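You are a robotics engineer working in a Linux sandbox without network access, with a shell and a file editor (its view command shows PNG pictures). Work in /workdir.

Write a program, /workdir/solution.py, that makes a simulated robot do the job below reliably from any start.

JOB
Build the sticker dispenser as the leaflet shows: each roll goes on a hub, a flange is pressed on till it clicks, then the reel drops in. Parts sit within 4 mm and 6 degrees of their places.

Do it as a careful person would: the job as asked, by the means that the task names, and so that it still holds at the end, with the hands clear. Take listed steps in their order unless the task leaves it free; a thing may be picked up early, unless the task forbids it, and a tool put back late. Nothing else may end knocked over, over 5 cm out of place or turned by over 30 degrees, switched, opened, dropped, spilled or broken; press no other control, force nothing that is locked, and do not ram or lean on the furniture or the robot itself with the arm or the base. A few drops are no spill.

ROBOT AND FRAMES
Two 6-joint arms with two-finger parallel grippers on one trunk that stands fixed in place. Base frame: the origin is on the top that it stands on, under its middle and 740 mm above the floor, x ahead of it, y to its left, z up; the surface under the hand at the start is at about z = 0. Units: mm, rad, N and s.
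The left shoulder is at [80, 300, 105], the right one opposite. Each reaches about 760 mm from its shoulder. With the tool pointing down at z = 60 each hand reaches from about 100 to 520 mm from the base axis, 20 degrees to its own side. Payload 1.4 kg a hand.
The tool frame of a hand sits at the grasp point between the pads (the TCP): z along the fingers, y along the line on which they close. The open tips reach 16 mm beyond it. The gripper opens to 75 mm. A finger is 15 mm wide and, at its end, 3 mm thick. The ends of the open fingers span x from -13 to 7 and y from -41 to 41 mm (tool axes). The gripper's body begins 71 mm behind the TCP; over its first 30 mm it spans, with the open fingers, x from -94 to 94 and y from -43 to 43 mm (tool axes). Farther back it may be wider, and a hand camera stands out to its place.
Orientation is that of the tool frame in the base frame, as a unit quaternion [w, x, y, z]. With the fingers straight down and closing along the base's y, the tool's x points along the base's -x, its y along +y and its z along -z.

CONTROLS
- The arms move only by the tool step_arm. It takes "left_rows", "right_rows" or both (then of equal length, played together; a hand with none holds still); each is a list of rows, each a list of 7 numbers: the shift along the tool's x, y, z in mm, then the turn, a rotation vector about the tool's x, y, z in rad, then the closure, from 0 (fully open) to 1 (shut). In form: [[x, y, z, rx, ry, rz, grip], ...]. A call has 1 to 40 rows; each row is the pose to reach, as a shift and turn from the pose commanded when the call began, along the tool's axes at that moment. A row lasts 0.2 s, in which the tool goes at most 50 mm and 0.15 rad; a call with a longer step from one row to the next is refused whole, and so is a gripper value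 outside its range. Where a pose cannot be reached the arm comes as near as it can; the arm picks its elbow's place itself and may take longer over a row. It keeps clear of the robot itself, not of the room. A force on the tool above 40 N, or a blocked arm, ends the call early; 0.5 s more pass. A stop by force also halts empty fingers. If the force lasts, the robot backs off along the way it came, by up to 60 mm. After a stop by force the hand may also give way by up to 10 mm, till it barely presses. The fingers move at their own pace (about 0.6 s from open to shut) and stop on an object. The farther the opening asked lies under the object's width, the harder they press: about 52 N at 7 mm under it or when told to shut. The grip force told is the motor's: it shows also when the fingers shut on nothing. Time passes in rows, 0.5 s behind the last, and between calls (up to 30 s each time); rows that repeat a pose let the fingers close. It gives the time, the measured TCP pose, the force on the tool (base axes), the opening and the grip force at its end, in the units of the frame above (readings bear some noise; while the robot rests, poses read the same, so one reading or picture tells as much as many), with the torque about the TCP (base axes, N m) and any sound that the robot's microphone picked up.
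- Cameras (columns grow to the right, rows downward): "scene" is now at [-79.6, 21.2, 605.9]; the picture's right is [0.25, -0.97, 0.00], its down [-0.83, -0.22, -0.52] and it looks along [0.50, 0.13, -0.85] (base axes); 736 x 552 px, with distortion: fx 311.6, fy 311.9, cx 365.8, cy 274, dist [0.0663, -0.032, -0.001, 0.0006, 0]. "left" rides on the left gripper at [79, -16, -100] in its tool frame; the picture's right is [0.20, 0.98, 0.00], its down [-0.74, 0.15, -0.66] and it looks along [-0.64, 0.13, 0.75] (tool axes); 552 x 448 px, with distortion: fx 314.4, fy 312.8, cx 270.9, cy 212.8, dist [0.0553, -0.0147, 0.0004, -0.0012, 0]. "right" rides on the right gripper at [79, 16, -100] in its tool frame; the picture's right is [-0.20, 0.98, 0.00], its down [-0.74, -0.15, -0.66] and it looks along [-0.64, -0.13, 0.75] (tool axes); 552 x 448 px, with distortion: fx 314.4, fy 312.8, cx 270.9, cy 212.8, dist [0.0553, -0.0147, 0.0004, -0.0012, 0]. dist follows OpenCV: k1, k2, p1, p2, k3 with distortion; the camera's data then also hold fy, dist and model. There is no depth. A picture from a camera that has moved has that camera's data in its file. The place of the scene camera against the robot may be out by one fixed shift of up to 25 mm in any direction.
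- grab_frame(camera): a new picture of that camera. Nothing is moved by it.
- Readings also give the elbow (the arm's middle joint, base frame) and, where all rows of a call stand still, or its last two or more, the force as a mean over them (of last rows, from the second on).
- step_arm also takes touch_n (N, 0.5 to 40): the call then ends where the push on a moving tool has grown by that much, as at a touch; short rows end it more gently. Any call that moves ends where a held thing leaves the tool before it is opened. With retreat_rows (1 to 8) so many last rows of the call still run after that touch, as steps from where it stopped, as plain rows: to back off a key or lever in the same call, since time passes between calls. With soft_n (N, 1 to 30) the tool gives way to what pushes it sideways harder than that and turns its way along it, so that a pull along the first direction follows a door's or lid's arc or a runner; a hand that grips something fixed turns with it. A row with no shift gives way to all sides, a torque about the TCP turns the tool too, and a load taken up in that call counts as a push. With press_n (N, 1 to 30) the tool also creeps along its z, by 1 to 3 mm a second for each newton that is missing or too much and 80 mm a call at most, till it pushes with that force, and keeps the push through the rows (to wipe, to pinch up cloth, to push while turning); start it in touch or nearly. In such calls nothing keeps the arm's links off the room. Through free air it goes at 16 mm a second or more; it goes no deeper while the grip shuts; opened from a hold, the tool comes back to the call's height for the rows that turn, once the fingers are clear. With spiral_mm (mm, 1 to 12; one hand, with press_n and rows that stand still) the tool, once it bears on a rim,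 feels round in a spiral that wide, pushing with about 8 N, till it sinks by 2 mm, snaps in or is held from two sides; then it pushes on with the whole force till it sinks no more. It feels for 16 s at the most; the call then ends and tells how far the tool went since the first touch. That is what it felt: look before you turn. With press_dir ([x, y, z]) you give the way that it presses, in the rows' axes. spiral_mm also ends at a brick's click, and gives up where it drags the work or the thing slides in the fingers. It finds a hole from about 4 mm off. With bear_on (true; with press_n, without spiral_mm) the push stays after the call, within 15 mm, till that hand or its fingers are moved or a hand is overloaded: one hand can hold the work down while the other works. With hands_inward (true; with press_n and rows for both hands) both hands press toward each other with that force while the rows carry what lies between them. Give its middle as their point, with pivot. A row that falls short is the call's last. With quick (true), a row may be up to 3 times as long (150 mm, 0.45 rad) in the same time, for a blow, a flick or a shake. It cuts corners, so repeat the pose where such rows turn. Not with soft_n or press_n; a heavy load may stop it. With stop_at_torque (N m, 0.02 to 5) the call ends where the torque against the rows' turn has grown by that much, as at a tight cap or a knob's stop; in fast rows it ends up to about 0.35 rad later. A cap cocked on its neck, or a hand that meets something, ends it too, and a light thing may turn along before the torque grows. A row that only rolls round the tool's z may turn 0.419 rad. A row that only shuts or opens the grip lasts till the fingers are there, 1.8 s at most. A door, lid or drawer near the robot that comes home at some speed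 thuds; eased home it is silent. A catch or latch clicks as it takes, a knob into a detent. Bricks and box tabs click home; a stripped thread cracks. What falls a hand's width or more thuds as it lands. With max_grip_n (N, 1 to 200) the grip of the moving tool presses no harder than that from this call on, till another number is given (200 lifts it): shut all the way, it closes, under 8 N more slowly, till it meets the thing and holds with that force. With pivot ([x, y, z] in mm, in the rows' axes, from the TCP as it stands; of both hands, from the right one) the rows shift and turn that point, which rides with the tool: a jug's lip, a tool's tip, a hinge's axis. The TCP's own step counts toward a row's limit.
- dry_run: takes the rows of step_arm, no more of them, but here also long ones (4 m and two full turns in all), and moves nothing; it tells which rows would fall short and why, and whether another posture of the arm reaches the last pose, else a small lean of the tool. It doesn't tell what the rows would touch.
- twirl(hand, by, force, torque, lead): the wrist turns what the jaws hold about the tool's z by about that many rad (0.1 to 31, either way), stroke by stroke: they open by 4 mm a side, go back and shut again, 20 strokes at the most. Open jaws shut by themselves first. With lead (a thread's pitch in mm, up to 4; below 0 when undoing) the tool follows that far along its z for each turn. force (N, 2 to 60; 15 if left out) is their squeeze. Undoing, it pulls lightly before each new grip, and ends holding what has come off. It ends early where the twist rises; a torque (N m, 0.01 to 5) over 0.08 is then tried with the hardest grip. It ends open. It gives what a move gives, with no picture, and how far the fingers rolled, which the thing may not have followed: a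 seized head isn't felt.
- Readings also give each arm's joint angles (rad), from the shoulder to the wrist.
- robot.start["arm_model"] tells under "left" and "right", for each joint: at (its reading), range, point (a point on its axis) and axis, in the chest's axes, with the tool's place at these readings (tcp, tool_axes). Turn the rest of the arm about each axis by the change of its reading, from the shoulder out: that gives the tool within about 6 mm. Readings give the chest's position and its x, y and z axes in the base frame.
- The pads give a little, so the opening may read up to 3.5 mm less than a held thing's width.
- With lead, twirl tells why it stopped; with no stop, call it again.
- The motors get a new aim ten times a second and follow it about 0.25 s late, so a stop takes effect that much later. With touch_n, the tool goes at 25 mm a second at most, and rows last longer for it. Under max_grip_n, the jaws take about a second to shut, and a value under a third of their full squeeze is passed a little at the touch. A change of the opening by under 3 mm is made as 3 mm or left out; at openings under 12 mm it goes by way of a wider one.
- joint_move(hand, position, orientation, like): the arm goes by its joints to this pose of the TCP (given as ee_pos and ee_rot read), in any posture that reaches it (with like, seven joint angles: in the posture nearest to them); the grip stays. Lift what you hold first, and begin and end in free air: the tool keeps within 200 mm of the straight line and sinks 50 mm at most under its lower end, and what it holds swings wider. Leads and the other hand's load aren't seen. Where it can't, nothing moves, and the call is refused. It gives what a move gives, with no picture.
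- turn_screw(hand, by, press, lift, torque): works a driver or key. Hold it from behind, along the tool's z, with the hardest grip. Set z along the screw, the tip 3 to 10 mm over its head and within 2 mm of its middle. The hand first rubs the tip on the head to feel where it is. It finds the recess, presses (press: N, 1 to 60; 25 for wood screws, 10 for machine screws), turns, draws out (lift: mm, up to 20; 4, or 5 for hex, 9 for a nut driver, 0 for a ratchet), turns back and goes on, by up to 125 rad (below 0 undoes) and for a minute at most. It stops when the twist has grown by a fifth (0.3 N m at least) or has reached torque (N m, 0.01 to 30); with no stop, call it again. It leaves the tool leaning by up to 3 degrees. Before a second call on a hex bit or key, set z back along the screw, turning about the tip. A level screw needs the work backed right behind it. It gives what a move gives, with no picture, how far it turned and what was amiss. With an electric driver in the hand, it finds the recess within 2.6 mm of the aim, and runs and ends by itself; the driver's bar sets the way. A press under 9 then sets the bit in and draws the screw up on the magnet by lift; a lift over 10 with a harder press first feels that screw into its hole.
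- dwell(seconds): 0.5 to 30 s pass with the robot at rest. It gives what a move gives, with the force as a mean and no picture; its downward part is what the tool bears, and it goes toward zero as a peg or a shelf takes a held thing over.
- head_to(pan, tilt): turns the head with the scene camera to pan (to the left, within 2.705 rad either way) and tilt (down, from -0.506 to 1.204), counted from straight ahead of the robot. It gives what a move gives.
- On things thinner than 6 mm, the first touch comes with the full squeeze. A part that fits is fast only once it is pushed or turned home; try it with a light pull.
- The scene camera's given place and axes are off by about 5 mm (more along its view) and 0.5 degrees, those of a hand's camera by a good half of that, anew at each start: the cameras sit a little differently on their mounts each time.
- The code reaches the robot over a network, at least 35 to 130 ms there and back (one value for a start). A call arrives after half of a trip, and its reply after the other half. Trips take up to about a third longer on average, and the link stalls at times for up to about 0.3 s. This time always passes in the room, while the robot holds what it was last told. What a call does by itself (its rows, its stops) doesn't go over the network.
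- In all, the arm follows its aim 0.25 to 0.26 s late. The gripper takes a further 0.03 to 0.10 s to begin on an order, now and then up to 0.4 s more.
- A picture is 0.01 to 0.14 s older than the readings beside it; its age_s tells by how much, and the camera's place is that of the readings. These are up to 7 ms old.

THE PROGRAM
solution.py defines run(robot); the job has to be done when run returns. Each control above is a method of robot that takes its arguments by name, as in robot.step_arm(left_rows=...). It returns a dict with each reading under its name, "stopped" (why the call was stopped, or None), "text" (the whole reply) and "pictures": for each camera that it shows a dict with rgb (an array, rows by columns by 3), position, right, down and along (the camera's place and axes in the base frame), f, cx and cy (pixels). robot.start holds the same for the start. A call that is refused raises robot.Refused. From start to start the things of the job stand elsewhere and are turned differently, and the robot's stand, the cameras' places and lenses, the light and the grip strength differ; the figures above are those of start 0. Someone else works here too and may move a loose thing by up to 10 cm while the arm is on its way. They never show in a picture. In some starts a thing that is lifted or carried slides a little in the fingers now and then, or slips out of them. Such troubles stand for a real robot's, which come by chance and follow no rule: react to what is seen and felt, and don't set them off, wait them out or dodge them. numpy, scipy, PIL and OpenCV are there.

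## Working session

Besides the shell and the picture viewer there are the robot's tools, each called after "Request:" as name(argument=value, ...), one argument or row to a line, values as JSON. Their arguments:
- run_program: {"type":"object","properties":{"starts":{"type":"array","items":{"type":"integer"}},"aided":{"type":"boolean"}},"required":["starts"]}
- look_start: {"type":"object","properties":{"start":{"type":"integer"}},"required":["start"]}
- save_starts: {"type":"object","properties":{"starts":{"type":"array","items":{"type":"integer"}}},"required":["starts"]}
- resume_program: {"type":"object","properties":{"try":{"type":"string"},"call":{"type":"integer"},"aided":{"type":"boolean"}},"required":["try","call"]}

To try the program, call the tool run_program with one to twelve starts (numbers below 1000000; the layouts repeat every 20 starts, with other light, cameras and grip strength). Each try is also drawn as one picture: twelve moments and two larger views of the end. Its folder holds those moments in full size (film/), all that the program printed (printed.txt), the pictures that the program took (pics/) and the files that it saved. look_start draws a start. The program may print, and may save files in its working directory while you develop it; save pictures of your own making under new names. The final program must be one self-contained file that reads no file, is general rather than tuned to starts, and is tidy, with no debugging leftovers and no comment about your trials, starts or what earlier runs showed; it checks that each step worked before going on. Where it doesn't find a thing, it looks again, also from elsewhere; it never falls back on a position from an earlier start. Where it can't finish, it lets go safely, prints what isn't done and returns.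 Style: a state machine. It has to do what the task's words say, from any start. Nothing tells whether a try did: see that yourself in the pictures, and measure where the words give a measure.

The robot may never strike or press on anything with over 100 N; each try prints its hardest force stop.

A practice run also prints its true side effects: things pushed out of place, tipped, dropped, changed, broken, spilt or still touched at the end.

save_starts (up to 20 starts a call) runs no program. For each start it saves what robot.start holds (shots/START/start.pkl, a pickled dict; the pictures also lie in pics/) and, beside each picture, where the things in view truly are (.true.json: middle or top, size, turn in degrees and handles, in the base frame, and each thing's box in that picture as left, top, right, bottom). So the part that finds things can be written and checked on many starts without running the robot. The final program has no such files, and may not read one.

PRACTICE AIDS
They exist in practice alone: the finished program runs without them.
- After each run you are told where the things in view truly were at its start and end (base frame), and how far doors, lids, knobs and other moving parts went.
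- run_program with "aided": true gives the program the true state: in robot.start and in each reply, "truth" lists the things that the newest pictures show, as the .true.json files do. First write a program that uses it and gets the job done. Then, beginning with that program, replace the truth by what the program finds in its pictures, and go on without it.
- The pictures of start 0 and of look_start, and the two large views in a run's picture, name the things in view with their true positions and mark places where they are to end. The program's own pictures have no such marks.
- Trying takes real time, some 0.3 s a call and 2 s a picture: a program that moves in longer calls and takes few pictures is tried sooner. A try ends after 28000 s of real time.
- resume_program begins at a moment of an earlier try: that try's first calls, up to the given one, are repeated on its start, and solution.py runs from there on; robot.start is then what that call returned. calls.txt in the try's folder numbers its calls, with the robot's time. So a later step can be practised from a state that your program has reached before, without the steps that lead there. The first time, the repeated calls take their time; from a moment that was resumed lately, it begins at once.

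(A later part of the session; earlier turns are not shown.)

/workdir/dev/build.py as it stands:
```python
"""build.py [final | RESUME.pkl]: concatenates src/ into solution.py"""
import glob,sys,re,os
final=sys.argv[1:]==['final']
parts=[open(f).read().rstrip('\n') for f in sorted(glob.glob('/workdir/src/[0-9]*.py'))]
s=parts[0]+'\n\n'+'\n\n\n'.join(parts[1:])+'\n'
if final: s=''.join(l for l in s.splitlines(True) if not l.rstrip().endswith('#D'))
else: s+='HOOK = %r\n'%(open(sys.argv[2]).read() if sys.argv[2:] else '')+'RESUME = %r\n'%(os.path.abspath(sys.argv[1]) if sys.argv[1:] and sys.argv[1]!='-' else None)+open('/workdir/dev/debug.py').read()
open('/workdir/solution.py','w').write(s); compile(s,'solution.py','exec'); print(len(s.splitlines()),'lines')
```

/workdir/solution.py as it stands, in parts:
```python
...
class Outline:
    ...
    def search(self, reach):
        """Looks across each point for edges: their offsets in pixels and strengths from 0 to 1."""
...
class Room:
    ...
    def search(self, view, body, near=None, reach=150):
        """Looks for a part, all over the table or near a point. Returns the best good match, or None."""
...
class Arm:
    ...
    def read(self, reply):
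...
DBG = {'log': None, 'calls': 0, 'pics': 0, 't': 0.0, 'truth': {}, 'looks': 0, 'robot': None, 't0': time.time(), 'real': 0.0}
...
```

View /workdir/runs/043_start140/film.png

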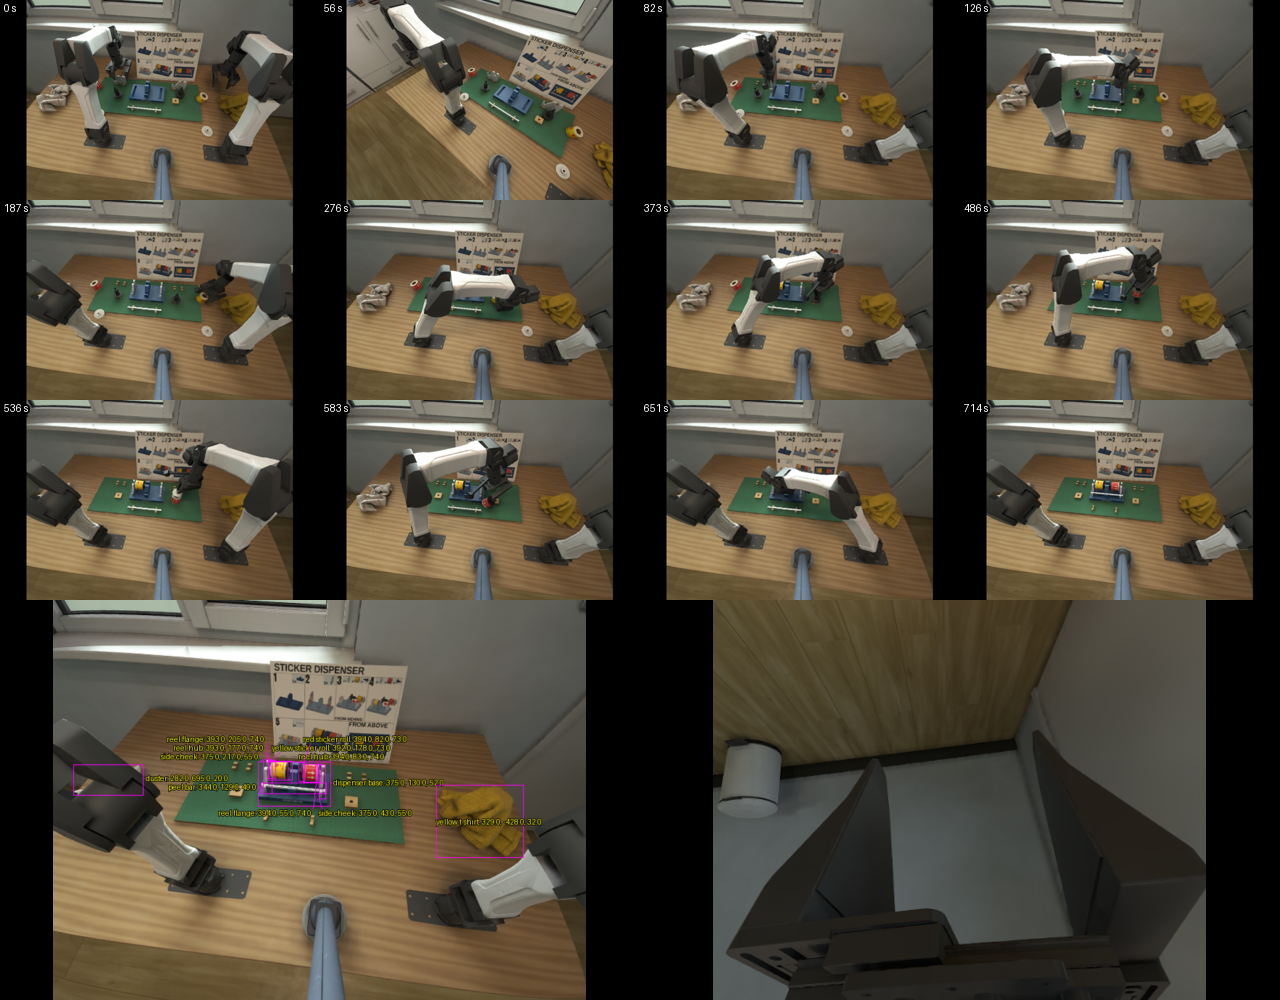

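```bash
cd /workdir && python3 dev/build.py final && python3 - <<'E'
import ast,re,collections
s=open('/workdir/solution.py').read()
t=ast.parse(s)
words=collections.Counter(re.findall(r'[A-Za-z_]\w*',re.sub(r'""".*?"""','',s,flags=re.S)))
defs=set()
for n in ast.walk(t):
    if isinstance(n,(ast.FunctionDef,ast.ClassDef)): defs.add(n.name)
    if isinstance(n,ast.Name) and isinstance(n.ctx,ast.Store): defs.add(n.id)
    if isinstance(n,ast.Attribute) and isinstance(n.ctx,ast.Store): defs.add(n.attr)
    if isinstance(n,ast.alias): defs.add(n.asname or n.name)
    if isinstance(n,ast.arg): defs.add(n.arg)
print('once:',[d for d in defs if words[d]<2])
loads={n.attr for n in ast.walk(t) if isinstance(n,ast.Attribute) and isinstance(n.ctx,ast.Load)}
print('attrs never read:',{n.attr for n in ast.walk(t) if isinstance(n,ast.Attribute) and isinstance(n.ctx,ast.Store)}-loads)
for f in ast.walk(t):
    if isinstance(f,ast.FunctionDef):
        st={n.id for n in ast.walk(f) if isinstance(n,ast.Name) and isinstance(n.ctx,ast.Store)}|{a.arg for a in f.args.args}
        ld={n.id for n in ast.walk(f) if isinstance(n,ast.Name) and isinstance(n.ctx,ast.Load)}
        if st-ld-{'_','self'}: print(f.name,st-ld-{'_','self'})
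print('long',[(i+1,len(l)) for i,l in enumerate(s.splitlines()) if len(l)>125])
print([l for l in s.splitlines() if re.search(r'note\(|truth|DBG|checkpoint|open\(|pickle|#D',l)])
E
cat src/10_geometry.py src/25_gripper.py
```

```text
2536 lines
once: ['attempt', '__len__', 'yaw_of']
attrs never read: {'lean', 'force', 'spacing'}
insert {'attempt'}
long [(1272, 129), (1600, 135), (2216, 128)]
['    def is_open(self, arms):', '            targets = [target for target in targets if target.is_open(self.arms)]', '            stops = self.rests_away(part, avoid) if targets and source.is_open(self.arms) else []']
# ---------------------------------------------------------------- poses

EX, EY, EZ = np.eye(3)
DEG = np.pi / 180


def turn(vector):
    return cv2.Rodrigues(np.asarray(vector, float))[0]


def turn_vector(R):
    return Rotation.from_matrix(R).as_rotvec()


def unit(v):
    v = np.asarray(v, float)
    return v / np.maximum(np.linalg.norm(v, axis=-1, keepdims=True), 1e-12)


def pose(p=(0, 0, 0), R=np.eye(3)):
    T = np.eye(4)
    T[:3, :3], T[:3, 3] = R, p
    return T


def yawed(p, yaw):
    return pose(p, turn(EZ * yaw))


def yaw_of(T):
    return np.arctan2(T[1, 0], T[0, 0])


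def inverse(T):
    return pose(-T[:3, :3].T @ T[:3, 3], T[:3, :3].T)


def carry(T, points):
    return np.asarray(points, float) @ T[:3, :3].T + T[:3, 3]


def shifted(T, shift):
    return pose(T[:3, 3] + shift, T[:3, :3])


def nudged(T, twist, pivot):
    """T after a shift and a turn (six numbers, outer axes) about a pivot."""
    R = turn(twist[3:])
    return pose(R @ (T[:3, 3] - pivot) + pivot + twist[:3], R @ T[:3, :3])


def twist_to(A, B, pivot):
    """The twist for which nudged(A, twist, pivot) is B."""
    D = B @ inverse(A)
    return np.r_[carry(D, pivot) - pivot, turn_vector(D[:3, :3])]


def swing(a, b):
    """The shortest rotation from direction a to direction b."""
    axis = np.cross(a, b)
    if np.linalg.norm(axis) < 1e-9:
        axis = np.cross(a, EX if abs(a[0]) < 0.9 else EY)
    return turn(unit(axis) * angle(a, b))


def angle(a, b):
    return np.arccos(np.clip(unit(a) @ unit(b), -1, 1))


def spread(mm, degrees, axes=np.eye(3)):
    """Covariance of a twist from its standard deviations along and about the given axes."""
    sd = np.r_[np.broadcast_to(mm, 3), np.broadcast_to(degrees, 3) * DEG]
    A = np.kron(np.eye(2), axes)
    return A @ np.diag(sd ** 2) @ A.T


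# ---------------------------------------------------------------- solids

GREEN, WOOD, BLUE, BLACK, WHITE, YELLOW, RED, STEEL, ANY = range(9)


class Shape:
    """A union of convex hulls and of drums about z, with the sharp edges that a camera sees."""

    def __init__(self):
        self.hulls, self.drums, self.lines, self.rings = [], [], [], []

    def hull(self, corners, colour, outline=False):
        corners = np.asarray(corners, float)
        hull = ConvexHull(corners)
        planes = np.unique(hull.equations.round(5), axis=0)
        self.hulls.append((planes, colour, corners))
        if outline:
            on = np.abs(corners @ planes[:, :3].T + planes[:, 3]) < 0.01
            for i, j in combinations(range(len(corners)), 2):
                normals = planes[on[i] & on[j], :3]
                if len(normals) > 1 and (normals @ normals.T).min() < 0.95:
                    self.lines.append((corners[i], corners[j]))
        return self

    def box(self, xs, ys, zs, colour, outline=True):
        return self.hull(list(product(xs, ys, zs)), colour, outline)

    def plate(self, profile, half, colour):
        """A wall across x whose top follows a profile of (y, z); it stands on the profile's ends."""
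        floor = profile[0][1]
        for (y0, z0), (y1, z1) in zip(profile, profile[1:]):
            if y1 - y0 > 0.01:
                side = [(y0, floor), (y0, z0), (y1, z1), (y1, floor)]
                self.hull([(x, y, z) for x in (-half, half) for y, z in side], colour)
        for a, b in zip(profile, profile[1:] + profile[:1]):
            self.lines += [((x, *a), (x, *b)) for x in (-half, half)] + [((-half, *a), (half, *a))]
        return self

    def drum(self, radius, z0, z1, colour, ends=None, rims=True):
        self.drums.append((radius, z0, z1, colour, colour if ends is None else ends))
        if rims:
            self.ring(radius, z0).ring(radius, z1)
        return self

    def ring(self, radius, z, x=0.0, y=0.0):
        self.rings.append((x, y, z, radius))
        return self

    def done(self, step=2.0):
        points, tangents = [], []
        for a, b in np.array(self.lines, float):
            length = np.linalg.norm(b - a)
            count = max(1, int((length - 1.5) / step))
            points.append(a + np.outer((np.arange(count) + 1) / (count + 1), b - a))
            tangents.append(np.tile((b - a) / length, (count, 1)))
        for x, y, z, r in self.rings:
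            a = np.linspace(0, 2 * np.pi, max(16, int(2 * np.pi * r / step)), endpoint=False)
            points.append(np.c_[x + r * np.cos(a), y + r * np.sin(a), z + 0 * a])
            tangents.append(np.c_[-np.sin(a), np.cos(a), 0 * a])
        self.points, self.tangents = np.vstack(points or [[EX]]), np.vstack(tangents or [[EY]])
        self.step = step
        faces = max([len(h[0]) for h in self.hulls], default=0)
        self.planes = np.array([np.pad(h[0], ((0, faces - len(h[0])), (0, 0)), 'edge') for h in self.hulls])
        self.colours = np.array([h[1] for h in self.hulls], int)
        corners = [h[2] for h in self.hulls] + [[(-d[0], -d[0], d[1]), (d[0], d[0], d[2])] for d in self.drums]
        self.lo, self.hi = np.vstack(corners).min(0), np.vstack(corners).max(0)
        self.middle, self.radius = (self.lo + self.hi) / 2, np.linalg.norm(self.hi - self.lo) / 2
        return self

    def edges(self, eye, longest=np.inf):
        """Points and tangents on the sharp edges and on the drums' outlines as seen from eye."""
        points, tangents = [self.points], [self.tangents]
        away, bearing = np.hypot(*eye[:2]), np.arctan2(eye[1], eye[0])
        for r, z0, z1, *_ in self.drums:
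            if away > r + 1 and 4 < z1 - z0 < longest:
                z = np.arange(z0 + 1.5, z1 - 1.4, self.step * 0.75)
                for a in bearing + np.array([-1, 1]) * np.arccos(r / away):
                    points.append(np.c_[r * np.cos(a) + 0 * z, r * np.sin(a) + 0 * z, z])
                    tangents.append(np.tile(EZ, (len(z), 1)))
        return np.vstack(points), np.vstack(tangents)

    def cast(self, eye, rays, shrink=0.0):
        """How far each unit ray from eye goes till it meets the shape, and the colour met."""
        far, colour = np.full(len(rays), np.inf), np.full(len(rays), ANY)
        to = self.middle - eye
        near = np.flatnonzero(to @ to - (rays @ to) ** 2 < self.radius ** 2)
        rays = rays[near]

        def take(t, shade):
            better = t < far[near]
            far[near[better]], colour[near[better]] = t[better], shade[better]

        if len(near) and self.hulls:
            slope = np.tensordot(rays, self.planes[..., :3], (1, 2)) + 1e-12
            t = -(self.planes[..., :3] @ eye + self.planes[..., 3] + shrink) / slope
            enter, leave = np.where(slope < 0, t, -np.inf).max(2), np.where(slope > 0, t, np.inf).min(2)
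            enter[(enter > leave) | (enter < 0)] = np.inf
            take(enter.min(1), self.colours[enter.argmin(1)])
        a, b = (rays[:, :2] ** 2).sum(1) + 1e-12, rays[:, :2] @ eye[:2]
        for r, z0, z1, side, ends in self.drums if len(near) else ():
            square = b * b - a * (eye[:2] @ eye[:2] - (r - shrink) ** 2)
            root = np.sqrt(np.maximum(square, 0))
            caps = np.sort((np.array([[z0 + shrink], [z1 - shrink]]) - eye[2]) / (rays[:, 2] + 1e-12), axis=0)
            enter, leave = np.maximum((-b - root) / a, caps[0]), np.minimum((-b + root) / a, caps[1])
            hit = (square > 0) & (enter < leave) & (enter > 0)
            take(np.where(hit, enter, np.inf), np.where(enter == caps[0], ends, side))
        return far, colour

    def distance(self, points):
        """A lower bound of each point's distance from the shape, negative inside."""
        d = np.full(len(points), np.inf)
        if self.hulls:
            d = (np.tensordot(points, self.planes[..., :3], (1, 2)) + self.planes[..., 3]).max(2).min(1)
        out = np.hypot(points[:, 0], points[:, 1])
        for r, z0, z1, *_ in self.drums:
            a, b = out - r, np.maximum(z0 - points[:, 2], points[:, 2] - z1)
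            d = np.minimum(d, np.where((a > 0) & (b > 0), np.hypot(a, b), np.maximum(a, b)))
        return d

    def lowest(self, up):
        """The least height of the shape along a unit direction."""
        level = np.hypot(up[0], up[1])
        return min([(h[2] @ up).min() for h in self.hulls]
                   + [min(z0 * up[2], z1 * up[2]) - r * level for r, z0, z1, *_ in self.drums])


class Body:
    """A shape at a pose in the room, or in the tool frame of the hand that holds it.

    cov is the covariance of its pose. A level body stands flat, a snug one sits in a holder, and
    an inspected one has been seen from near by. Its riders are seated on it and move with it.
    score tells how well it matched the picture by which it was placed.
    """

    def __init__(self, kind, T, cov=None, shape=None):
        self.kind, self.shape, self.T, self.cov = kind, shape or SHAPES[kind], T, cov
        self.held = self.level = self.snug = self.inspected = False
        self.riders, self.score = [], 0.0

    @property
    def centre(self):
        return carry(self.T, self.shape.middle)

    @property
    def axis(self):
        return self.T[:3, 2]

    @property
    def group(self):
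        return [self] + [body for rider in self.riders for body in rider.group]

    def move(self, T):
        change, self.T = T @ inverse(self.T), T
        for body in self.group[1:]:
            body.T = change @ body.T

    def edges(self, eye):
        """The bar's shaft mirrors what is around it, so in a holder it is known by its collars alone."""
        return self.shape.edges(eye, 100 if self.snug else np.inf)

    def leeway(self, mm, degrees):
        """The covariance of a small move; a part that stands level stays so."""
        if self.held:
            return spread((mm, 0.1 * mm, mm), (0.15 * degrees, degrees, 0.15 * degrees))
        return spread((mm, mm, 0.05 * mm), (0.05 * degrees, 0.05 * degrees, degrees)) if self.level else spread(mm, degrees)

    def twin(self, T=None):
        """A copy, riders and all, for trying out another pose."""
        twin = Body(self.kind, self.T, self.cov, self.shape)
        twin.held, twin.level, twin.snug = self.held, self.level, self.snug
        twin.riders = [rider.twin() for rider in self.riders]
        if T is not None:
            twin.move(T)
        return twin

    def lowest(self):
        return min(body.T[2, 3] + body.shape.lowest(body.T[2, :3]) for body in self.group)


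def members(bodies):
    return [member for body in bodies for member in body.group]
# ---------------------------------------------------------------- the gripper

SIDE = {'left': 1.0, 'right': -1.0}
OPEN = 75.0
TIP = 15.5


@lru_cache(maxsize=64)
def gripper_shape(hand, gap):
    """Fingers and rail in the tool frame. The finger on the camera's side has a long bracket."""
    shape, near = Shape(), -SIDE[hand]
    for s in (1, -1):
        def at(*points):
            return [(x, s * (y + gap / 2), z) for x, y, z in points]
        tip, nail, knuckle, root = at((5.3, 0, TIP), (5.3, 2.75, TIP), (5.5, 7.55, -11.8), (5.7, 20.7, -43.5))
        pad, heel, corner, back = at((5.4, 0, 1.7), (5.7, 2.8, -45), (-5.7, 0, TIP), (-18.15, 0, 1.7))
        rear = at((-46.5, 1.95, -29.6))[0]
        shape.lines += [(tip, nail), (nail, knuckle), (knuckle, root), (tip, pad), (pad, heel),
                        (tip, corner), (corner, back), (back, rear)]
        shape.hull([tip, nail, knuckle, pad, corner, back] + at((-5.7, 2.75, TIP), (-30, 7.5, -11.8)), BLACK)
        shape.hull([knuckle, root, pad, heel, back] + at((-30, 7.5, -11.8), (-56, 2.6, -40), (-56, 20, -43.5)), BLACK)
        shape.hull(at(*product((5.7, -66), (3, 21), [-43.5]), *product((5.7, -94), (3, 21), (-53, -61.9))), BLACK)
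        if s == near:
            shape.lines.append(at((5.7, 4, -61.9), (5.7, 19, -61.9)))
            shape.hull(at(*product((-40, -88), (-36, 22), (-63.5, -71))), BLACK)
        else:
            shape.lines.append(at((5.7, -28, -63.5), (5.7, -3, -63.5)))
            shape.hull(at(*product((5.7, -40), (-36, 22), (-63.5, -71))), BLACK)
    if gap > 60:
        shape.lines.append(((-1.9, near * 4, -70), (-1.9, near * 34, -70)))
    return shape.box((-88, -1.9), (-45, 45), (-92, -70.1), BLACK, False).done(1.0)


def gripper_body(hand, gap):
    body = Body('gripper', np.eye(4), shape=gripper_shape(hand, round(gap * 2) / 2))
    body.held = True
    return body


@lru_cache(maxsize=64)
def hand_cloud(hand, gap):
    """Points (tool frame) that stand for the hand, and how far each is to stay from things."""
    points = []
    for s, z in product((1, -1), (TIP, 12, 8, 4, 0, -4, -8, -13, -19, -26, -35, -44, -54, -62)):
        back = np.interp(z, (-54, -44, -29.6, TIP), (-91.5, -70, -46.5, -5.7))
        outer = np.interp(z, (-62, -43.5, -11.8, TIP), (21, 21, 7.5, 2.75))
        for x in np.linspace(5.5, back, 3 + int((5.5 - back) / 12)):
            for y in (np.interp(z, (-45, 1.7), (2.8, 0)), outer):
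                points.append((x, s * (gap / 2 + y), z, np.interp(z, (-60, -10), (3, 0))))
    for x, y in product(np.linspace(-86, 2, 8), np.linspace(-42, 42, 7)):
        points.append((x, y, -69, 8))
    for x, y in product((-86, 2), np.linspace(-42, 42, 7)):
        points.append((x, y, -86, 9))
    side = -SIDE[hand]
    points += [(-44, 0, -115, 38), (-44, 0, -145, 38), (-44, 0, -180, 46),
               (85, 16 * side, -108, 29), (55, 10 * side, -125, 22), (20, 5 * side, -125, 22)]
    points = np.array(points, float)
    return points[:, :3], points[:, 3]
```

```bash
cd /workdir && ls src dev && wc -l src/* solution.py && cat dev/sub.py && cat dev/build.py
```

```text
dev:
P.json
armfit.py
b1.py
b2.py
ba.py
ba2.py
barviews.pkl
boot.py
build.py
c.py
c1.py
c2.py
c3.py
calviews.pkl
col.pkl
col.py
col2.py
common.py
debug.py
dl.py
e1.py
e2.py
e3.py
e4.py
e5.py
e6.py
f1.py
f2.py
fing.py
g1.py
g2.py
g3.py
h_flip.py
k1.py
k2.py
k3.py
k4.py
k5.py
kin.py
lag.py
layouts.py
mk.py
mont.py
mounts.pkl
n.sh
ok.py
p1.py
ph.py
poses.pkl
q1.py
r.sh
rp.py
s1.py
s2.py
shapes_param.py
sub.py
t1.py
t10.py
t2.py
t3.py
t4.py
t5.py
t6.py
t7.py
t8.py
t9.py
top.py
v.py
views.pkl
w1.py
why.py
x.py
xlib.py

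src:
00_head.py
10_geometry.py
20_parts.py
25_gripper.py
30_vision.py
35_kinematics.py
40_room.py
45_arm.py
50_planner.py
55_seats.py
60_eyes.py
70_hands.py
75_plans.py
80_job.py
    12 src/00_head.py
   257 src/10_geometry.py
    65 src/20_parts.py
    58 src/25_gripper.py
   344 src/30_vision.py
    77 src/35_kinematics.py
   307 src/40_room.py
   202 src/45_arm.py
   289 src/50_planner.py
    93 src/55_seats.py
   139 src/60_eyes.py
   251 src/70_hands.py
   145 src/75_plans.py
   290 src/80_job.py
  2536 solution.py
  5065 total
def sub(f,a,b):
    f='/workdir/src/'+f if not f.startswith(('dev','/')) else f
    import glob
    if not f.endswith('.py'): f=glob.glob(f+'*.py')[0]
    s=open(f).read(); assert s.count(a)>=1,(f,a); assert s.count(a)==1,('many',f,a); open(f,'w').write(s.replace(a,b,1))
"""build.py [final | RESUME.pkl]: concatenates src/ into solution.py"""
import glob,sys,re,os
final=sys.argv[1:]==['final']
parts=[open(f).read().rstrip('\n') for f in sorted(glob.glob('/workdir/src/[0-9]*.py'))]
s=parts[0]+'\n\n'+'\n\n\n'.join(parts[1:])+'\n'
if final: s=''.join(l for l in s.splitlines(True) if not l.rstrip().endswith('#D'))
else: s+='HOOK = %r\n'%(open(sys.argv[2]).read() if sys.argv[2:] else '')+'RESUME = %r\n'%(os.path.abspath(sys.argv[1]) if sys.argv[1:] and sys.argv[1]!='-' else None)+open('/workdir/dev/debug.py').read()
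open('/workdir/solution.py','w').write(s); compile(s,'solution.py','exec'); print(len(s.splitlines()),'lines')
```

```bash
cd /workdir && cat src/30_vision.py
```

```text
# ---------------------------------------------------------------- pictures

# Per colour: log R/G, log B/G and log brightness against the board's green; means, then spreads.
TINTS = np.array([[0, 0, 0, .07, .06, .45], [.59, -.07, .35, .08, .09, .45], [.05, .56, 0, .16, .1, .6],
                  [.36, .24, -.6, .07, .07, .38], [.38, .21, .5, .07, .06, .38],
                  [.65, -1.4, -.3, .2, .5, .4], [1.4, .03, -.3, .33, .12, .5]], np.float32)


class View:
    """One picture with its camera. T is the camera's pose in the room, mount its pose on the tool."""

    def __init__(self, picture):
        self.rgb = np.asarray(picture['rgb'])
        self.image = cv2.GaussianBlur(self.rgb.astype(np.float32), (0, 0), 0.7)
        self.size = np.array(self.rgb.shape[1::-1])
        self.focal = np.array([picture['f'], picture.get('fy', picture['f'])], float)
        self.middle = np.array([picture['cx'], picture['cy']], float)
        self.lens = np.array(picture.get('dist', np.zeros(5)), float)
        axes = Rotation.from_matrix(np.c_[picture['right'], picture['down'], picture['along']]).as_matrix()
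        self.T, self.cov, self.mount = pose(picture['position'], axes), None, np.eye(4)
        self.hidden, self.load = np.zeros(self.rgb.shape[:2], np.uint8), []

    @property
    def centre(self):
        return self.T[:3, 3]

    def move(self, T):
        self.T = T

    def pixels(self, points):
        """Pixels of points in the camera's frame."""
        x = points[..., :2] / np.maximum(points[..., 2:], 1.0)
        r2 = np.minimum((x * x).sum(-1, keepdims=True), 2.2)
        k1, k2, p1, p2, k3 = self.lens
        x = x * (1 + r2 * (k1 + r2 * (k2 + r2 * k3))) + r2 * [p2, p1] + 2 * x * (x @ [p2, p1])[..., None]
        return x * self.focal + self.middle

    def project(self, points):
        return self.pixels(carry(inverse(self.T), points))

    def rays(self, pixels):
        """Unit rays through pixels, in the camera's frame."""
        pixels = np.asarray(pixels, float)
        d = np.ones(pixels.shape[:-1] + (3,))
        d[..., :2] = (pixels - self.middle) / self.focal
        for _ in range(5):
            d[..., :2] += (pixels - self.pixels(d)) / self.focal
        return unit(d)

    def on_level(self, pixels, z):
        """Where the rays through pixels meet the height z."""
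        d = self.rays(pixels) @ self.T[:3, :3].T
        return self.centre + d * ((z - self.centre[2]) / np.minimum(d[..., 2:], -1e-3))

    def relative(self, body):
        """A body's pose in the camera's frame."""
        return inverse(self.mount if body.held else self.T) @ body.T

    def inside(self, pixels, border=3):
        return ((pixels > border) & (pixels < self.size - 1 - border)).all(-1)

    def shows(self, pixels):
        """Which pixels are in the picture and not covered by the robot."""
        x, y = np.moveaxis(np.clip(pixels, 0, self.size - 1).round().astype(int), -1, 0)
        return self.inside(pixels) & (self.hidden[y, x] == 0)

    def sample(self, image, pixels):
        shape = pixels.shape[:-1]
        flat = pixels.reshape(shape[0], -1, 2).astype(np.float32)
        values = cv2.remap(image, flat, None, cv2.INTER_LINEAR, borderMode=cv2.BORDER_REPLICATE)
        return values.reshape(shape + image.shape[2:])

    def hide(self, corners, margin=3):
        """Takes what lies behind these points (camera frame) out of account."""
        corners = corners[corners[:, 2] > 15]
        if len(corners) > 2:
            outline = cv2.convexHull(np.clip(self.pixels(corners), -3000, 3000).round().astype(np.int32))
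            cv2.fillConvexPoly(self.hidden, outline, 1)
            cv2.polylines(self.hidden, [outline], True, 1, 2 * margin + 1)

    @cached_property
    def edge_maps(self):
        """How much each pixel looks like an edge, for eight directions."""
        gx, gy = cv2.Sobel(self.image, -1, 1, 0) / 4, cv2.Sobel(self.image, -1, 0, 1) / 4
        gx, gy = gx - 0.45 * gx.mean(2, keepdims=True), gy - 0.45 * gy.mean(2, keepdims=True)
        xx, xy, yy = (cv2.GaussianBlur((a * b).sum(2), (0, 0), 0.8) for a, b in ((gx, gx), (gx, gy), (gy, gy)))
        scale = (xx + yy) + (4 + 0.06 * cv2.blur(self.image.mean(2), (5, 5))) ** 2
        maps = []
        for a in np.arange(8) * np.pi / 4:
            m = np.maximum(((xx - yy) * np.float32(np.cos(a)) + 2 * xy * np.float32(np.sin(a))) / scale, 0) ** 2
            m = cv2.GaussianBlur(m, (0, 0), 1.0)
            maps.append(m - 0.7 * cv2.blur(m, (15, 15)))
        return np.array(maps)

    @cached_property
    def colour_maps(self):
        """For each colour how well each pixel goes with it, from 0 to 1."""
        red, green, blue = np.log(np.moveaxis(self.image, 2, 0) + 8)
        tint = np.array([red - green, blue - green, (red + green + blue) / 3])
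        board = np.array([-0.38, -0.29, 4.4], np.float32)
        greens = (abs(tint[0] - board[0]) < 0.15) & (abs(tint[1] - board[1]) < 0.13)
        if greens.sum() > 1500:
            board = np.median(tint[:, greens], axis=1)
        tint -= board[:, None, None]
        odds = np.array([(1 + (((tint - t[:3, None, None]) / t[3:, None, None]) ** 2).sum(0) / 8) ** -5.5
                         / np.prod(t[3:]) for t in TINTS])
        maps = odds / (odds.sum(0) + 0.05)
        grey = maps[BLACK] + maps[WHITE]
        maps[BLACK], maps[WHITE] = grey * np.clip(0.7 - 1.5 * tint[2], 0.25, 1), grey * np.clip(0.9 + 1.5 * tint[2], 0.1, 1)
        maps[YELLOW] += 0.5 * maps[RED] * (cv2.blur(maps[YELLOW], (21, 21)) > 0.1)
        maps[RED] *= cv2.blur(maps[YELLOW], (21, 21)) < 0.1
        return np.concatenate([maps, [grey, np.full_like(grey, 0.4)]])

    def colour_fit(self, pixels, colours):
        x, y = np.clip(pixels, 0, self.size - 1).round().astype(int).T
        return self.colour_maps[colours, y, x]

    def cast(self, rays, bodies, shrink=0.0):
        """Distance, colour and number of the first body on each ray."""
        far, colour, which = np.full(len(rays), np.inf), np.full(len(rays), ANY), np.full(len(rays), -1)
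        for k, body in enumerate(bodies):
            T = inverse(self.relative(body))
            t, shade = body.shape.cast(T[:3, 3], rays @ T[:3, :3].T, shrink)
            better = t < far
            far[better], colour[better], which[better] = t[better], shade[better], k
        return far, colour, which

    def mesh(self, body, cells):
        """A square of pixels over a body, so many cells wide and a few more, and their spacing."""
        corners = self.pixels(carry(self.relative(body), list(product(*zip(body.shape.lo, body.shape.hi)))))
        corners = np.clip(corners, -300, self.size + 300)
        step = max(np.ptp(corners, axis=0).max(), 10) / cells
        line = np.arange(-cells / 2 - 3, cells / 2 + 4) * step
        return (corners.min(0) + corners.max(0)) / 2 + np.stack(np.meshgrid(line, line), 2), step


class Outline:
    """Points on the edges of some bodies that a view should show, about a given number of pixels apart."""

    def __init__(self, view, bodies, others=(), spacing=4.0):
        self.view, self.bodies, self.spacing = view, members(bodies), spacing
        parts = []
        for k, body in enumerate(self.bodies):
            T = view.relative(body)
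            points, tangents = body.edges(inverse(T)[:3, 3])
            X = carry(T, points)
            at = view.pixels(X)
            pace = np.linalg.norm(view.pixels(X + tangents @ T[:3, :3].T * body.shape.step) - at, axis=1)
            keep = np.diff(np.floor(np.cumsum(np.minimum(pace / spacing, 1)) + 1e-6), prepend=0) > 0
            keep &= (X[:, 2] > 30) & (pace * X[:, 2] > 0.2 * body.shape.step * view.focal[0])
            keep &= view.inside(at) if body.held else view.shows(at)
            parts.append(np.c_[points, tangents, X, np.full(len(X), k)][keep])
        parts = np.vstack(parts)
        self.solids = self.bodies + [body for body in members(others) if body not in self.bodies]
        X = parts[:, 6:9]
        parts = parts[view.cast(unit(X), self.solids, 0.25)[0] > np.linalg.norm(X, axis=1) - 1.0]
        self.points, self.tangents, self.owner = parts[:, :3], parts[:, 3:6], parts[:, 9].astype(int)
        self.place()

    def __len__(self):
        return len(self.points)

    def place(self):
        """Projects the points anew, after the bodies or the camera have been moved."""
        T = np.array([self.view.relative(body) for body in self.bodies])[self.owner]
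        self.X = np.einsum('nij,nj->ni', T[:, :3, :3], self.points) + T[:, :3, 3]
        self.at = self.view.pixels(self.X)
        ahead = self.view.pixels(self.X + 0.2 * np.einsum('nij,nj->ni', T[:, :3, :3], self.tangents))
        self.along = unit(ahead - self.at)
        self.across = self.along[:, ::-1] * [-1, 1]
        self.slope = np.stack([self.view.pixels(self.X + 0.1 * e) - self.at for e in np.eye(3)], 2) * 10

    def of(self, bodies):
        """Which points belong to these bodies."""
        return np.array([body in bodies for body in self.bodies])[self.owner]

    def motion(self, thing):
        """Pixel shifts (points by 2 by 6) for a twist of a body or of the camera about its centre."""
        view = self.view
        if thing is view:
            frame, lever = view.T, self.X
            slope = -self.slope * self.of([body for body in self.bodies if not body.held])[:, None, None]
        else:
            frame, lever = view.mount if thing.held else view.T, self.X - carry(view.relative(thing), thing.shape.middle)
            slope = self.slope * self.of(thing.group)[:, None, None]
        return np.concatenate([slope @ frame[:3, :3].T, np.cross(lever[:, None], slope) @ frame[:3, :3].T], 2)

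    def flanks(self, away=2.5):
        """The pixels on both sides of each point, and the colours due there."""
        pixels = np.vstack([self.at + away * self.across, self.at - away * self.across])
        return pixels, self.view.cast(self.view.rays(pixels), self.solids)[1]

    def search(self, reach):
        """Looks across each point for edges: their offsets in pixels and strengths from 0 to 1."""
        steps = np.arange(-reach - 2, reach + 2.1)
        line = self.at[:, None] + steps[:, None] * self.across[:, None]
        rows = np.stack([self.view.sample(self.view.image, line + s * self.along[:, None]) for s in (-1.5, 0, 1.5)])
        profile = rows.mean(0)
        slope = profile[:, 2:] - profile[:, :-2]
        slope -= 0.45 * slope.mean(2, keepdims=True)
        size = np.linalg.norm(slope, axis=2)
        a, b, c = size[:, :-2], size[:, 1:-1], size[:, 2:]
        offset = steps[2:-2] + np.clip(0.5 * (c - a) / np.maximum(2 * b - a - c, 1e-6), -0.5, 0.5)
        floor = 2.5 + 0.045 * profile[:, 2:-2].mean(2) + 0.6 * np.linalg.norm(rows[2] - rows[0], axis=2)[:, 2:-2]
        strength = np.where((b >= a) & (b > c), b ** 2 / (b ** 2 + floor ** 2), 0)
        return offset, strength

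    def support(self):
        """For each point how well an edge in the picture bears it out, from 0 to 1."""
        if not len(self):
            return np.zeros(0)
        offset, strength = self.search(2)
        return (strength * np.exp(-0.5 * (offset / 0.9) ** 2)).max(1)


def refine(view, bodies, free, others=(), reach=(6, 3), noise=1.5):
    """Fits things to the edges of the bodies in the picture.

    free maps the things that may move (bodies, the view) to where they were expected; their
    covariances say how far they may go from there. Returns the outline and the covariances left.
    """
    prior = block_diag(*[np.linalg.inv(thing.cov) for thing in free])
    gone = np.concatenate([twist_to(home, thing.T, thing.centre) for thing, home in free.items()])
    normal = prior
    for far in reach:
        outline = Outline(view, bodies, others)
        for _ in range(2 if len(outline) else 0):
            J = np.hstack([np.einsum('ni,nij->nj', outline.across, outline.motion(thing)) for thing in free])
            offset, strength = outline.search(far)
            step = np.zeros(len(prior))
            for width in np.geomspace(far * 0.6, max(0.7, far * 0.2), 5):
                vote = strength ** 2 * np.exp(-0.5 * ((offset - (J @ step)[:, None]) / width) ** 2)
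                best = np.arange(len(J)), vote.argmax(1)
                weight = vote[best] / (vote.sum(1) + 0.15) / (noise * max(1, width)) ** 2
                normal = prior + (J.T * weight) @ J
                step = np.linalg.solve(normal, J.T @ (weight * offset[best]) - prior @ gone)
            gone += step
            for thing, twist in zip(free, step.reshape(-1, 6)):
                thing.move(nudged(thing.T, twist, thing.centre))
            outline.place()
    left = np.linalg.inv(normal)
    return outline, {thing: left[6 * k:6 * k + 6, 6 * k:6 * k + 6] for k, thing in enumerate(free)}


def candidates(view, thing, bodies, others=(), count=3, pace=3.0, sigmas=2.6):
    """The poses of thing (a body or the view) within its covariance that agree best with the picture."""
    outline = Outline(view, bodies, others, spacing=5.0)
    if len(outline) < 8:
        return [thing.T]
    root = np.linalg.cholesky(thing.cov)
    moves = outline.motion(thing) @ root
    power, ways = np.linalg.eigh(np.einsum('nij,nik->jk', moves, moves) / len(outline))
    extent = np.sqrt(np.maximum(power, 1e-9)) * sigmas
    while np.prod(2 * (extent / pace + 0.4).astype(int) + 1) > 60000:
        pace *= 1.15
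    if extent.max() < pace:
        return [thing.T]
    grid = np.array(np.meshgrid(*[np.arange(-int(e / pace + 0.4), int(e / pace + 0.4) + 1) * pace / e * sigmas
                                  for e in extent])).reshape(6, -1).T
    grid = grid[(grid ** 2).sum(1) < (1.25 * sigmas) ** 2].astype(np.float32)
    some = np.unique(np.linspace(0, len(outline) - 1, 260).astype(int))
    moves = (moves @ ways)[some].astype(np.float32)
    direction = np.round(np.arctan2(*outline.across.T[::-1]) / (np.pi / 8)).astype(int) % 8
    pixels, colour = outline.flanks(1 + pace / 2)
    both = np.r_[some, some + len(outline)]
    layers = np.concatenate([view.edge_maps, 0.3 * view.colour_maps - 0.12])
    if not bodies[0].held:
        layers = layers * (view.hidden == 0)
    layers = np.array([cv2.GaussianBlur(np.pad(m, 1), (0, 0), pace / 4) for m in layers])
    layers[:, [0, -1]] = layers[:, :, [0, -1]] = 0
    layer = np.r_[direction[some], 8 + colour[both]] * layers[0].size
    start = (np.vstack([outline.at[some], pixels[both]]) + 1.5).astype(np.float32)
    score = -0.002 * len(some) * (grid ** 2).sum(1)
    for k in range(0, len(grid), 2000):
        x, y = (np.clip(start[:, i] + np.tile(grid[k:k + 2000] @ moves[:, i].T, 3), 0, view.size[i] + 1)
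                .astype(np.int32) for i in (0, 1))
        score[k:k + 2000] += layers.ravel()[layer + y * layers.shape[2] + x].sum(1)
    found = []
    while len(found) < count and np.isfinite(score.max()):
        best = grid[score.argmax()]
        found.append(nudged(thing.T, root @ ways @ best, thing.centre))
        score[np.linalg.norm((grid - best) * extent / sigmas, axis=1) < 1.9 * pace] = -np.inf
    return found


def hole_contrast(view, flange):
    """How much darker a flange's hole is than the face around it; this tells which way up it lies."""
    T, a = view.relative(flange), np.arange(12) * np.pi / 6
    z = flange.shape.hi[2] if T[:3, 2] @ T[:3, 3] < 0 else 0
    rings = view.pixels(carry(T, [np.c_[r * np.cos(a), r * np.sin(a), z + 0 * a] for r in (3.2, 7.8)]))
    inner, outer = view.sample(view.image, rings).mean((1, 2)) + 1
    return max(1 - inner / outer, -0.1)


class Match:
    """How well a picture bears out a body at its pose: by edges, by colour and in all."""

    def __init__(self, view, body, others):
        self.body, self.T, self.cov = body, body.T, body.cov
        outline = Outline(view, [body], others, spacing=3.0)
        support = outline.support()
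        pixels, step = view.mesh(body, 36)
        shape, pixels = pixels.shape[:2], pixels.reshape(-1, 2)
        rays = view.rays(pixels)
        _, own, _ = view.cast(rays, body.group)
        _, colour, which = view.cast(rays, outline.solids)
        shown = (view.inside if body.held else view.shows)(pixels)
        mine = shown & (which >= 0) & (which < len(outline.bodies))
        agree = view.colour_fit(pixels[mine], np.where(body.held & (colour == WHITE), STEEL, colour)[mine])
        masks = np.uint8(own != ANY).reshape(shape)
        wide = 2 * int(max(1, 1.5 / step)) + 1
        inner, outer = (cv2.dilate(masks, np.ones((k, k), np.uint8)).ravel() for k in (wide, wide + 4))
        around = shown & (outer > inner) & np.isin(colour, (ANY, GREEN))
        self.spill = max([view.colour_fit(pixels[around], c).sum() / max(around.sum(), 1)
                          for c in np.unique(own) if c != ANY], default=0)
        self.seen = mine.sum() / max(masks.sum(), 1) * (len(support) >= 8)
        self.edges, self.colour = support.sum() / max(len(support), 1), agree.sum() / max(len(agree), 1)
        self.score = (support - 0.25).sum() * 3 / (36 * step) + (agree - 0.4).sum() / 290 - self.spill
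        self.weakest = min([agree[which[mine] == k].mean() for k in range(len(outline.bodies))
                            if body.riders and (which[mine] == k).sum() > 25], default=1)
        self.hole = hole_contrast(view, body) if body.kind == 'flange' else 1.0
        self.score += 3 * self.seen * self.hole * (body.kind == 'flange')
        self.far = np.linalg.norm(view.relative(body)[:3, 3]) > 450

    @property
    def good(self):
        least = {'hub': 0.3, 'cheek': 0.33, 'base': 0.4}.get(self.body.kind, 0.45)
        if self.body.kind == 'bar':
            least = (0.05 if self.far else 0.25) if self.body.snug else (0.25 if self.far else 0.4)
        return self.seen > 0.25 and self.edges > least and self.colour > 0.45 and self.edges + self.colour > 0.95

    @property
    def distinct(self):
        return self.good and self.seen > 0.45 and self.spill < 0.35 and self.hole > 0.08 and self.weakest > 0.3


def fit(view, body, others, starts=None, reach=(6, 3)):
    """The best match for a body near its pose, or near one of some other poses. The body stays as it is."""
    matches, others = [], [other for other in others if other is not body]
    for T in starts or candidates(view, body, [body], others):
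        twin = body.twin(T)
        twin.cov = refine(view, [twin], {twin: T if starts else body.T}, others, reach)[1][twin]
        matches.append(Match(view, twin, others))
    return max(matches, key=lambda match: match.score)
```

```bash
cd /workdir && grep -n "yaw_of" -r src dev | head; grep -n "attempt" src/70_hands.py; grep -n "lean" src/50_planner.py src/7*.py src/80*.py | head -30; grep -n "\.force\b" src/*.py | head; grep -n "spacing" src/*.py; awk 'length>122 {print FILENAME": "FNR": "length}' src/*.py
```

```text
src/10_geometry.py:30:def yaw_of(T):
dev/t10.py:14:        a=((yaw_of(b.T)/DEG-t['yaw']+180)%360-180) if t and b.kind in('base','cheek') else (tl-t['tilt'] if t and b.kind!='bar' else 0)
dev/t10.py:16:    print(s,'%.1fs'%(time.time()-t0),off[:2].round(0),'%.1f'%(yaw_of(R.board.T)/DEG),'leaf' if R.leaflet else 'NOLEAF','missing',[b.kind for b in R.missing],*out)
205:        for attempt in range(13):
210:            note('entered', attempt, self.height(arm, seat), 'of', seat.depth, arm.force, 'spot', spots[0], 'off', off)  #D
src/50_planner.py:4:    """A part's pose in the tool frame: one of its points between the pads, its top leaning towards the camera."""
src/50_planner.py:6:    def __init__(self, point, lean, width, spin=0, depth=7.0, cost=0.0):
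src/50_planner.py:7:        R = turn(-EY * lean * DEG) @ DOWN @ turn(EZ * spin * DEG)
src/50_planner.py:8:        self.T, self.lean, self.width, self.cost = pose(EZ * depth - R @ point, R), lean, width, cost
src/50_planner.py:17:    return [Grasp((0, 0, 21), lean, 54) for lean in range(-84, 85, 12)]
src/50_planner.py:20:def flange_grasp(lean, aside, cost=0.0):
src/50_planner.py:22:    x, z = np.copysign(1, lean) * (aside - 5.5 * np.cos(lean * DEG)), 3.2 + 5.5 * abs(np.sin(lean * DEG))
src/50_planner.py:23:    return Grasp((x, 0, z), lean, 20, depth=TIP, cost=cost + abs(lean + 6) / 25)
src/50_planner.py:28:    'hub': [Grasp((0, 0, 52), lean, 24) for lean in range(-120, 73, 12)] + [Grasp((0, 0, 57), 84, 24, depth=9)]
src/50_planner.py:29:    + [Grasp((0, 0, z), lean, 10, depth=10, cost=2) for lean, z in ((90, 1.5), (102, 0.5), (114, -0.7))],
src/50_planner.py:30:    'spool': [Grasp((0, 0, 78), lean, 10, depth=9) for lean in range(-96, 49, 12)],
src/50_planner.py:31:    'reel': [Grasp((0, 0, 36.5), lean, 54, cost=(54 - lean) / 4) for lean in (42, 46, 50, 54)]
src/50_planner.py:32:    + [Grasp((0, 0, 43), lean, 54, cost=2 * (lean > 90)) for lean in (-110, -90, 66, 78, 90, 102, 114)],
src/50_planner.py:33:    'flange': [flange_grasp(lean, 5.6) for lean in (-18, -12, -6, 0, 8)]
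src/50_planner.py:34:    + [flange_grasp(lean, aside, cost=2) for lean, aside in ((-42, 0.5), (-30, 2), (20, 1), (30, 0))]
src/50_planner.py:35:    + [Grasp((0, 0, 1.5), lean, 58, depth=12, cost=2) for lean in (-147, -135, -123, 114, 126, 138, 150)],
src/50_planner.py:36:    'bar': [Grasp((0, 0, at), lean, 11, depth=depth, cost=at / 40 + depth / 4)
src/50_planner.py:37:            for at, depth in product((30, 47), (5, 9.5, 11.5)) for lean in (60, 75, 90, 105, 120)],
src/50_planner.py:38:    'cheek': [Grasp((0, 2, 57), lean, 10, spin) for lean in range(-48, 49, 12) for spin in (90, -90)]
src/50_planner.py:39:    + [Grasp((0, 34.3, 64), lean, 21, spin, depth=13, cost=2) for lean in (-50, -42, 42, 50) for spin in (0, 180)]
src/50_planner.py:40:    + [Grasp((0, y, z), lean, width, spin, depth=TIP, cost=4) for y, z, width in ((34.3, 65, 21), (-40.8, 39, 8.4))
src/50_planner.py:41:       for lean in (-120, -105, -90, -75, -62, 52, 62, 75, 90) for spin in (0, 180)],
src/70_hands.py:238:            arm.lean_against(goal, 0.5)
src/75_plans.py:90:        """A plan that first takes away a hub that leans on the part of another plan, towards a block if it can; or None."""
src/80_job.py:160:        note('PLAN', self.step, '|', p.part.kind, p.part.centre, p.arm.name, 'lean', p.leg.grasp.lean, 'cost', p.cost, 'to', p.seat.T[:3, 3], p.seat.holder.kind)  #D
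src/45_arm.py:40:        self.force = np.array(reply[self.name + '_force'])
src/70_hands.py:210:            note('entered', attempt, self.height(arm, seat), 'of', seat.depth, arm.force, 'spot', spots[0], 'off', off)  #D
src/70_hands.py:221:            note('seated', self.height(arm, seat), arm.force)  #D
src/70_hands.py:241:            note('press', force, stopped, self.height(arm, seat), arm.force, miss[:3], miss[3:] / DEG)  #D
src/30_vision.py:129:        """A square of pixels over a body, so many cells wide and a few more, and their spacing."""
src/30_vision.py:140:    def __init__(self, view, bodies, others=(), spacing=4.0):
src/30_vision.py:141:        self.view, self.bodies, self.spacing = view, members(bodies), spacing
src/30_vision.py:149:            keep = np.diff(np.floor(np.cumsum(np.minimum(pace / spacing, 1)) + 1e-6), prepend=0) > 0
src/30_vision.py:247:    outline = Outline(view, bodies, others, spacing=5.0)
src/30_vision.py:300:        outline = Outline(view, [body], others, spacing=3.0)
src/10_geometry.py: 241: 124
src/30_vision.py: 109: 124
src/40_room.py: 142: 123
src/40_room.py: 145: 123
src/45_arm.py: 55: 124
src/45_arm.py: 140: 129
src/50_planner.py: 264: 135
src/70_hands.py: 210: 123
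src/75_plans.py: 90: 124
src/75_plans.py: 111: 128
src/80_job.py: 160: 165
src/80_job.py: 241: 155
```

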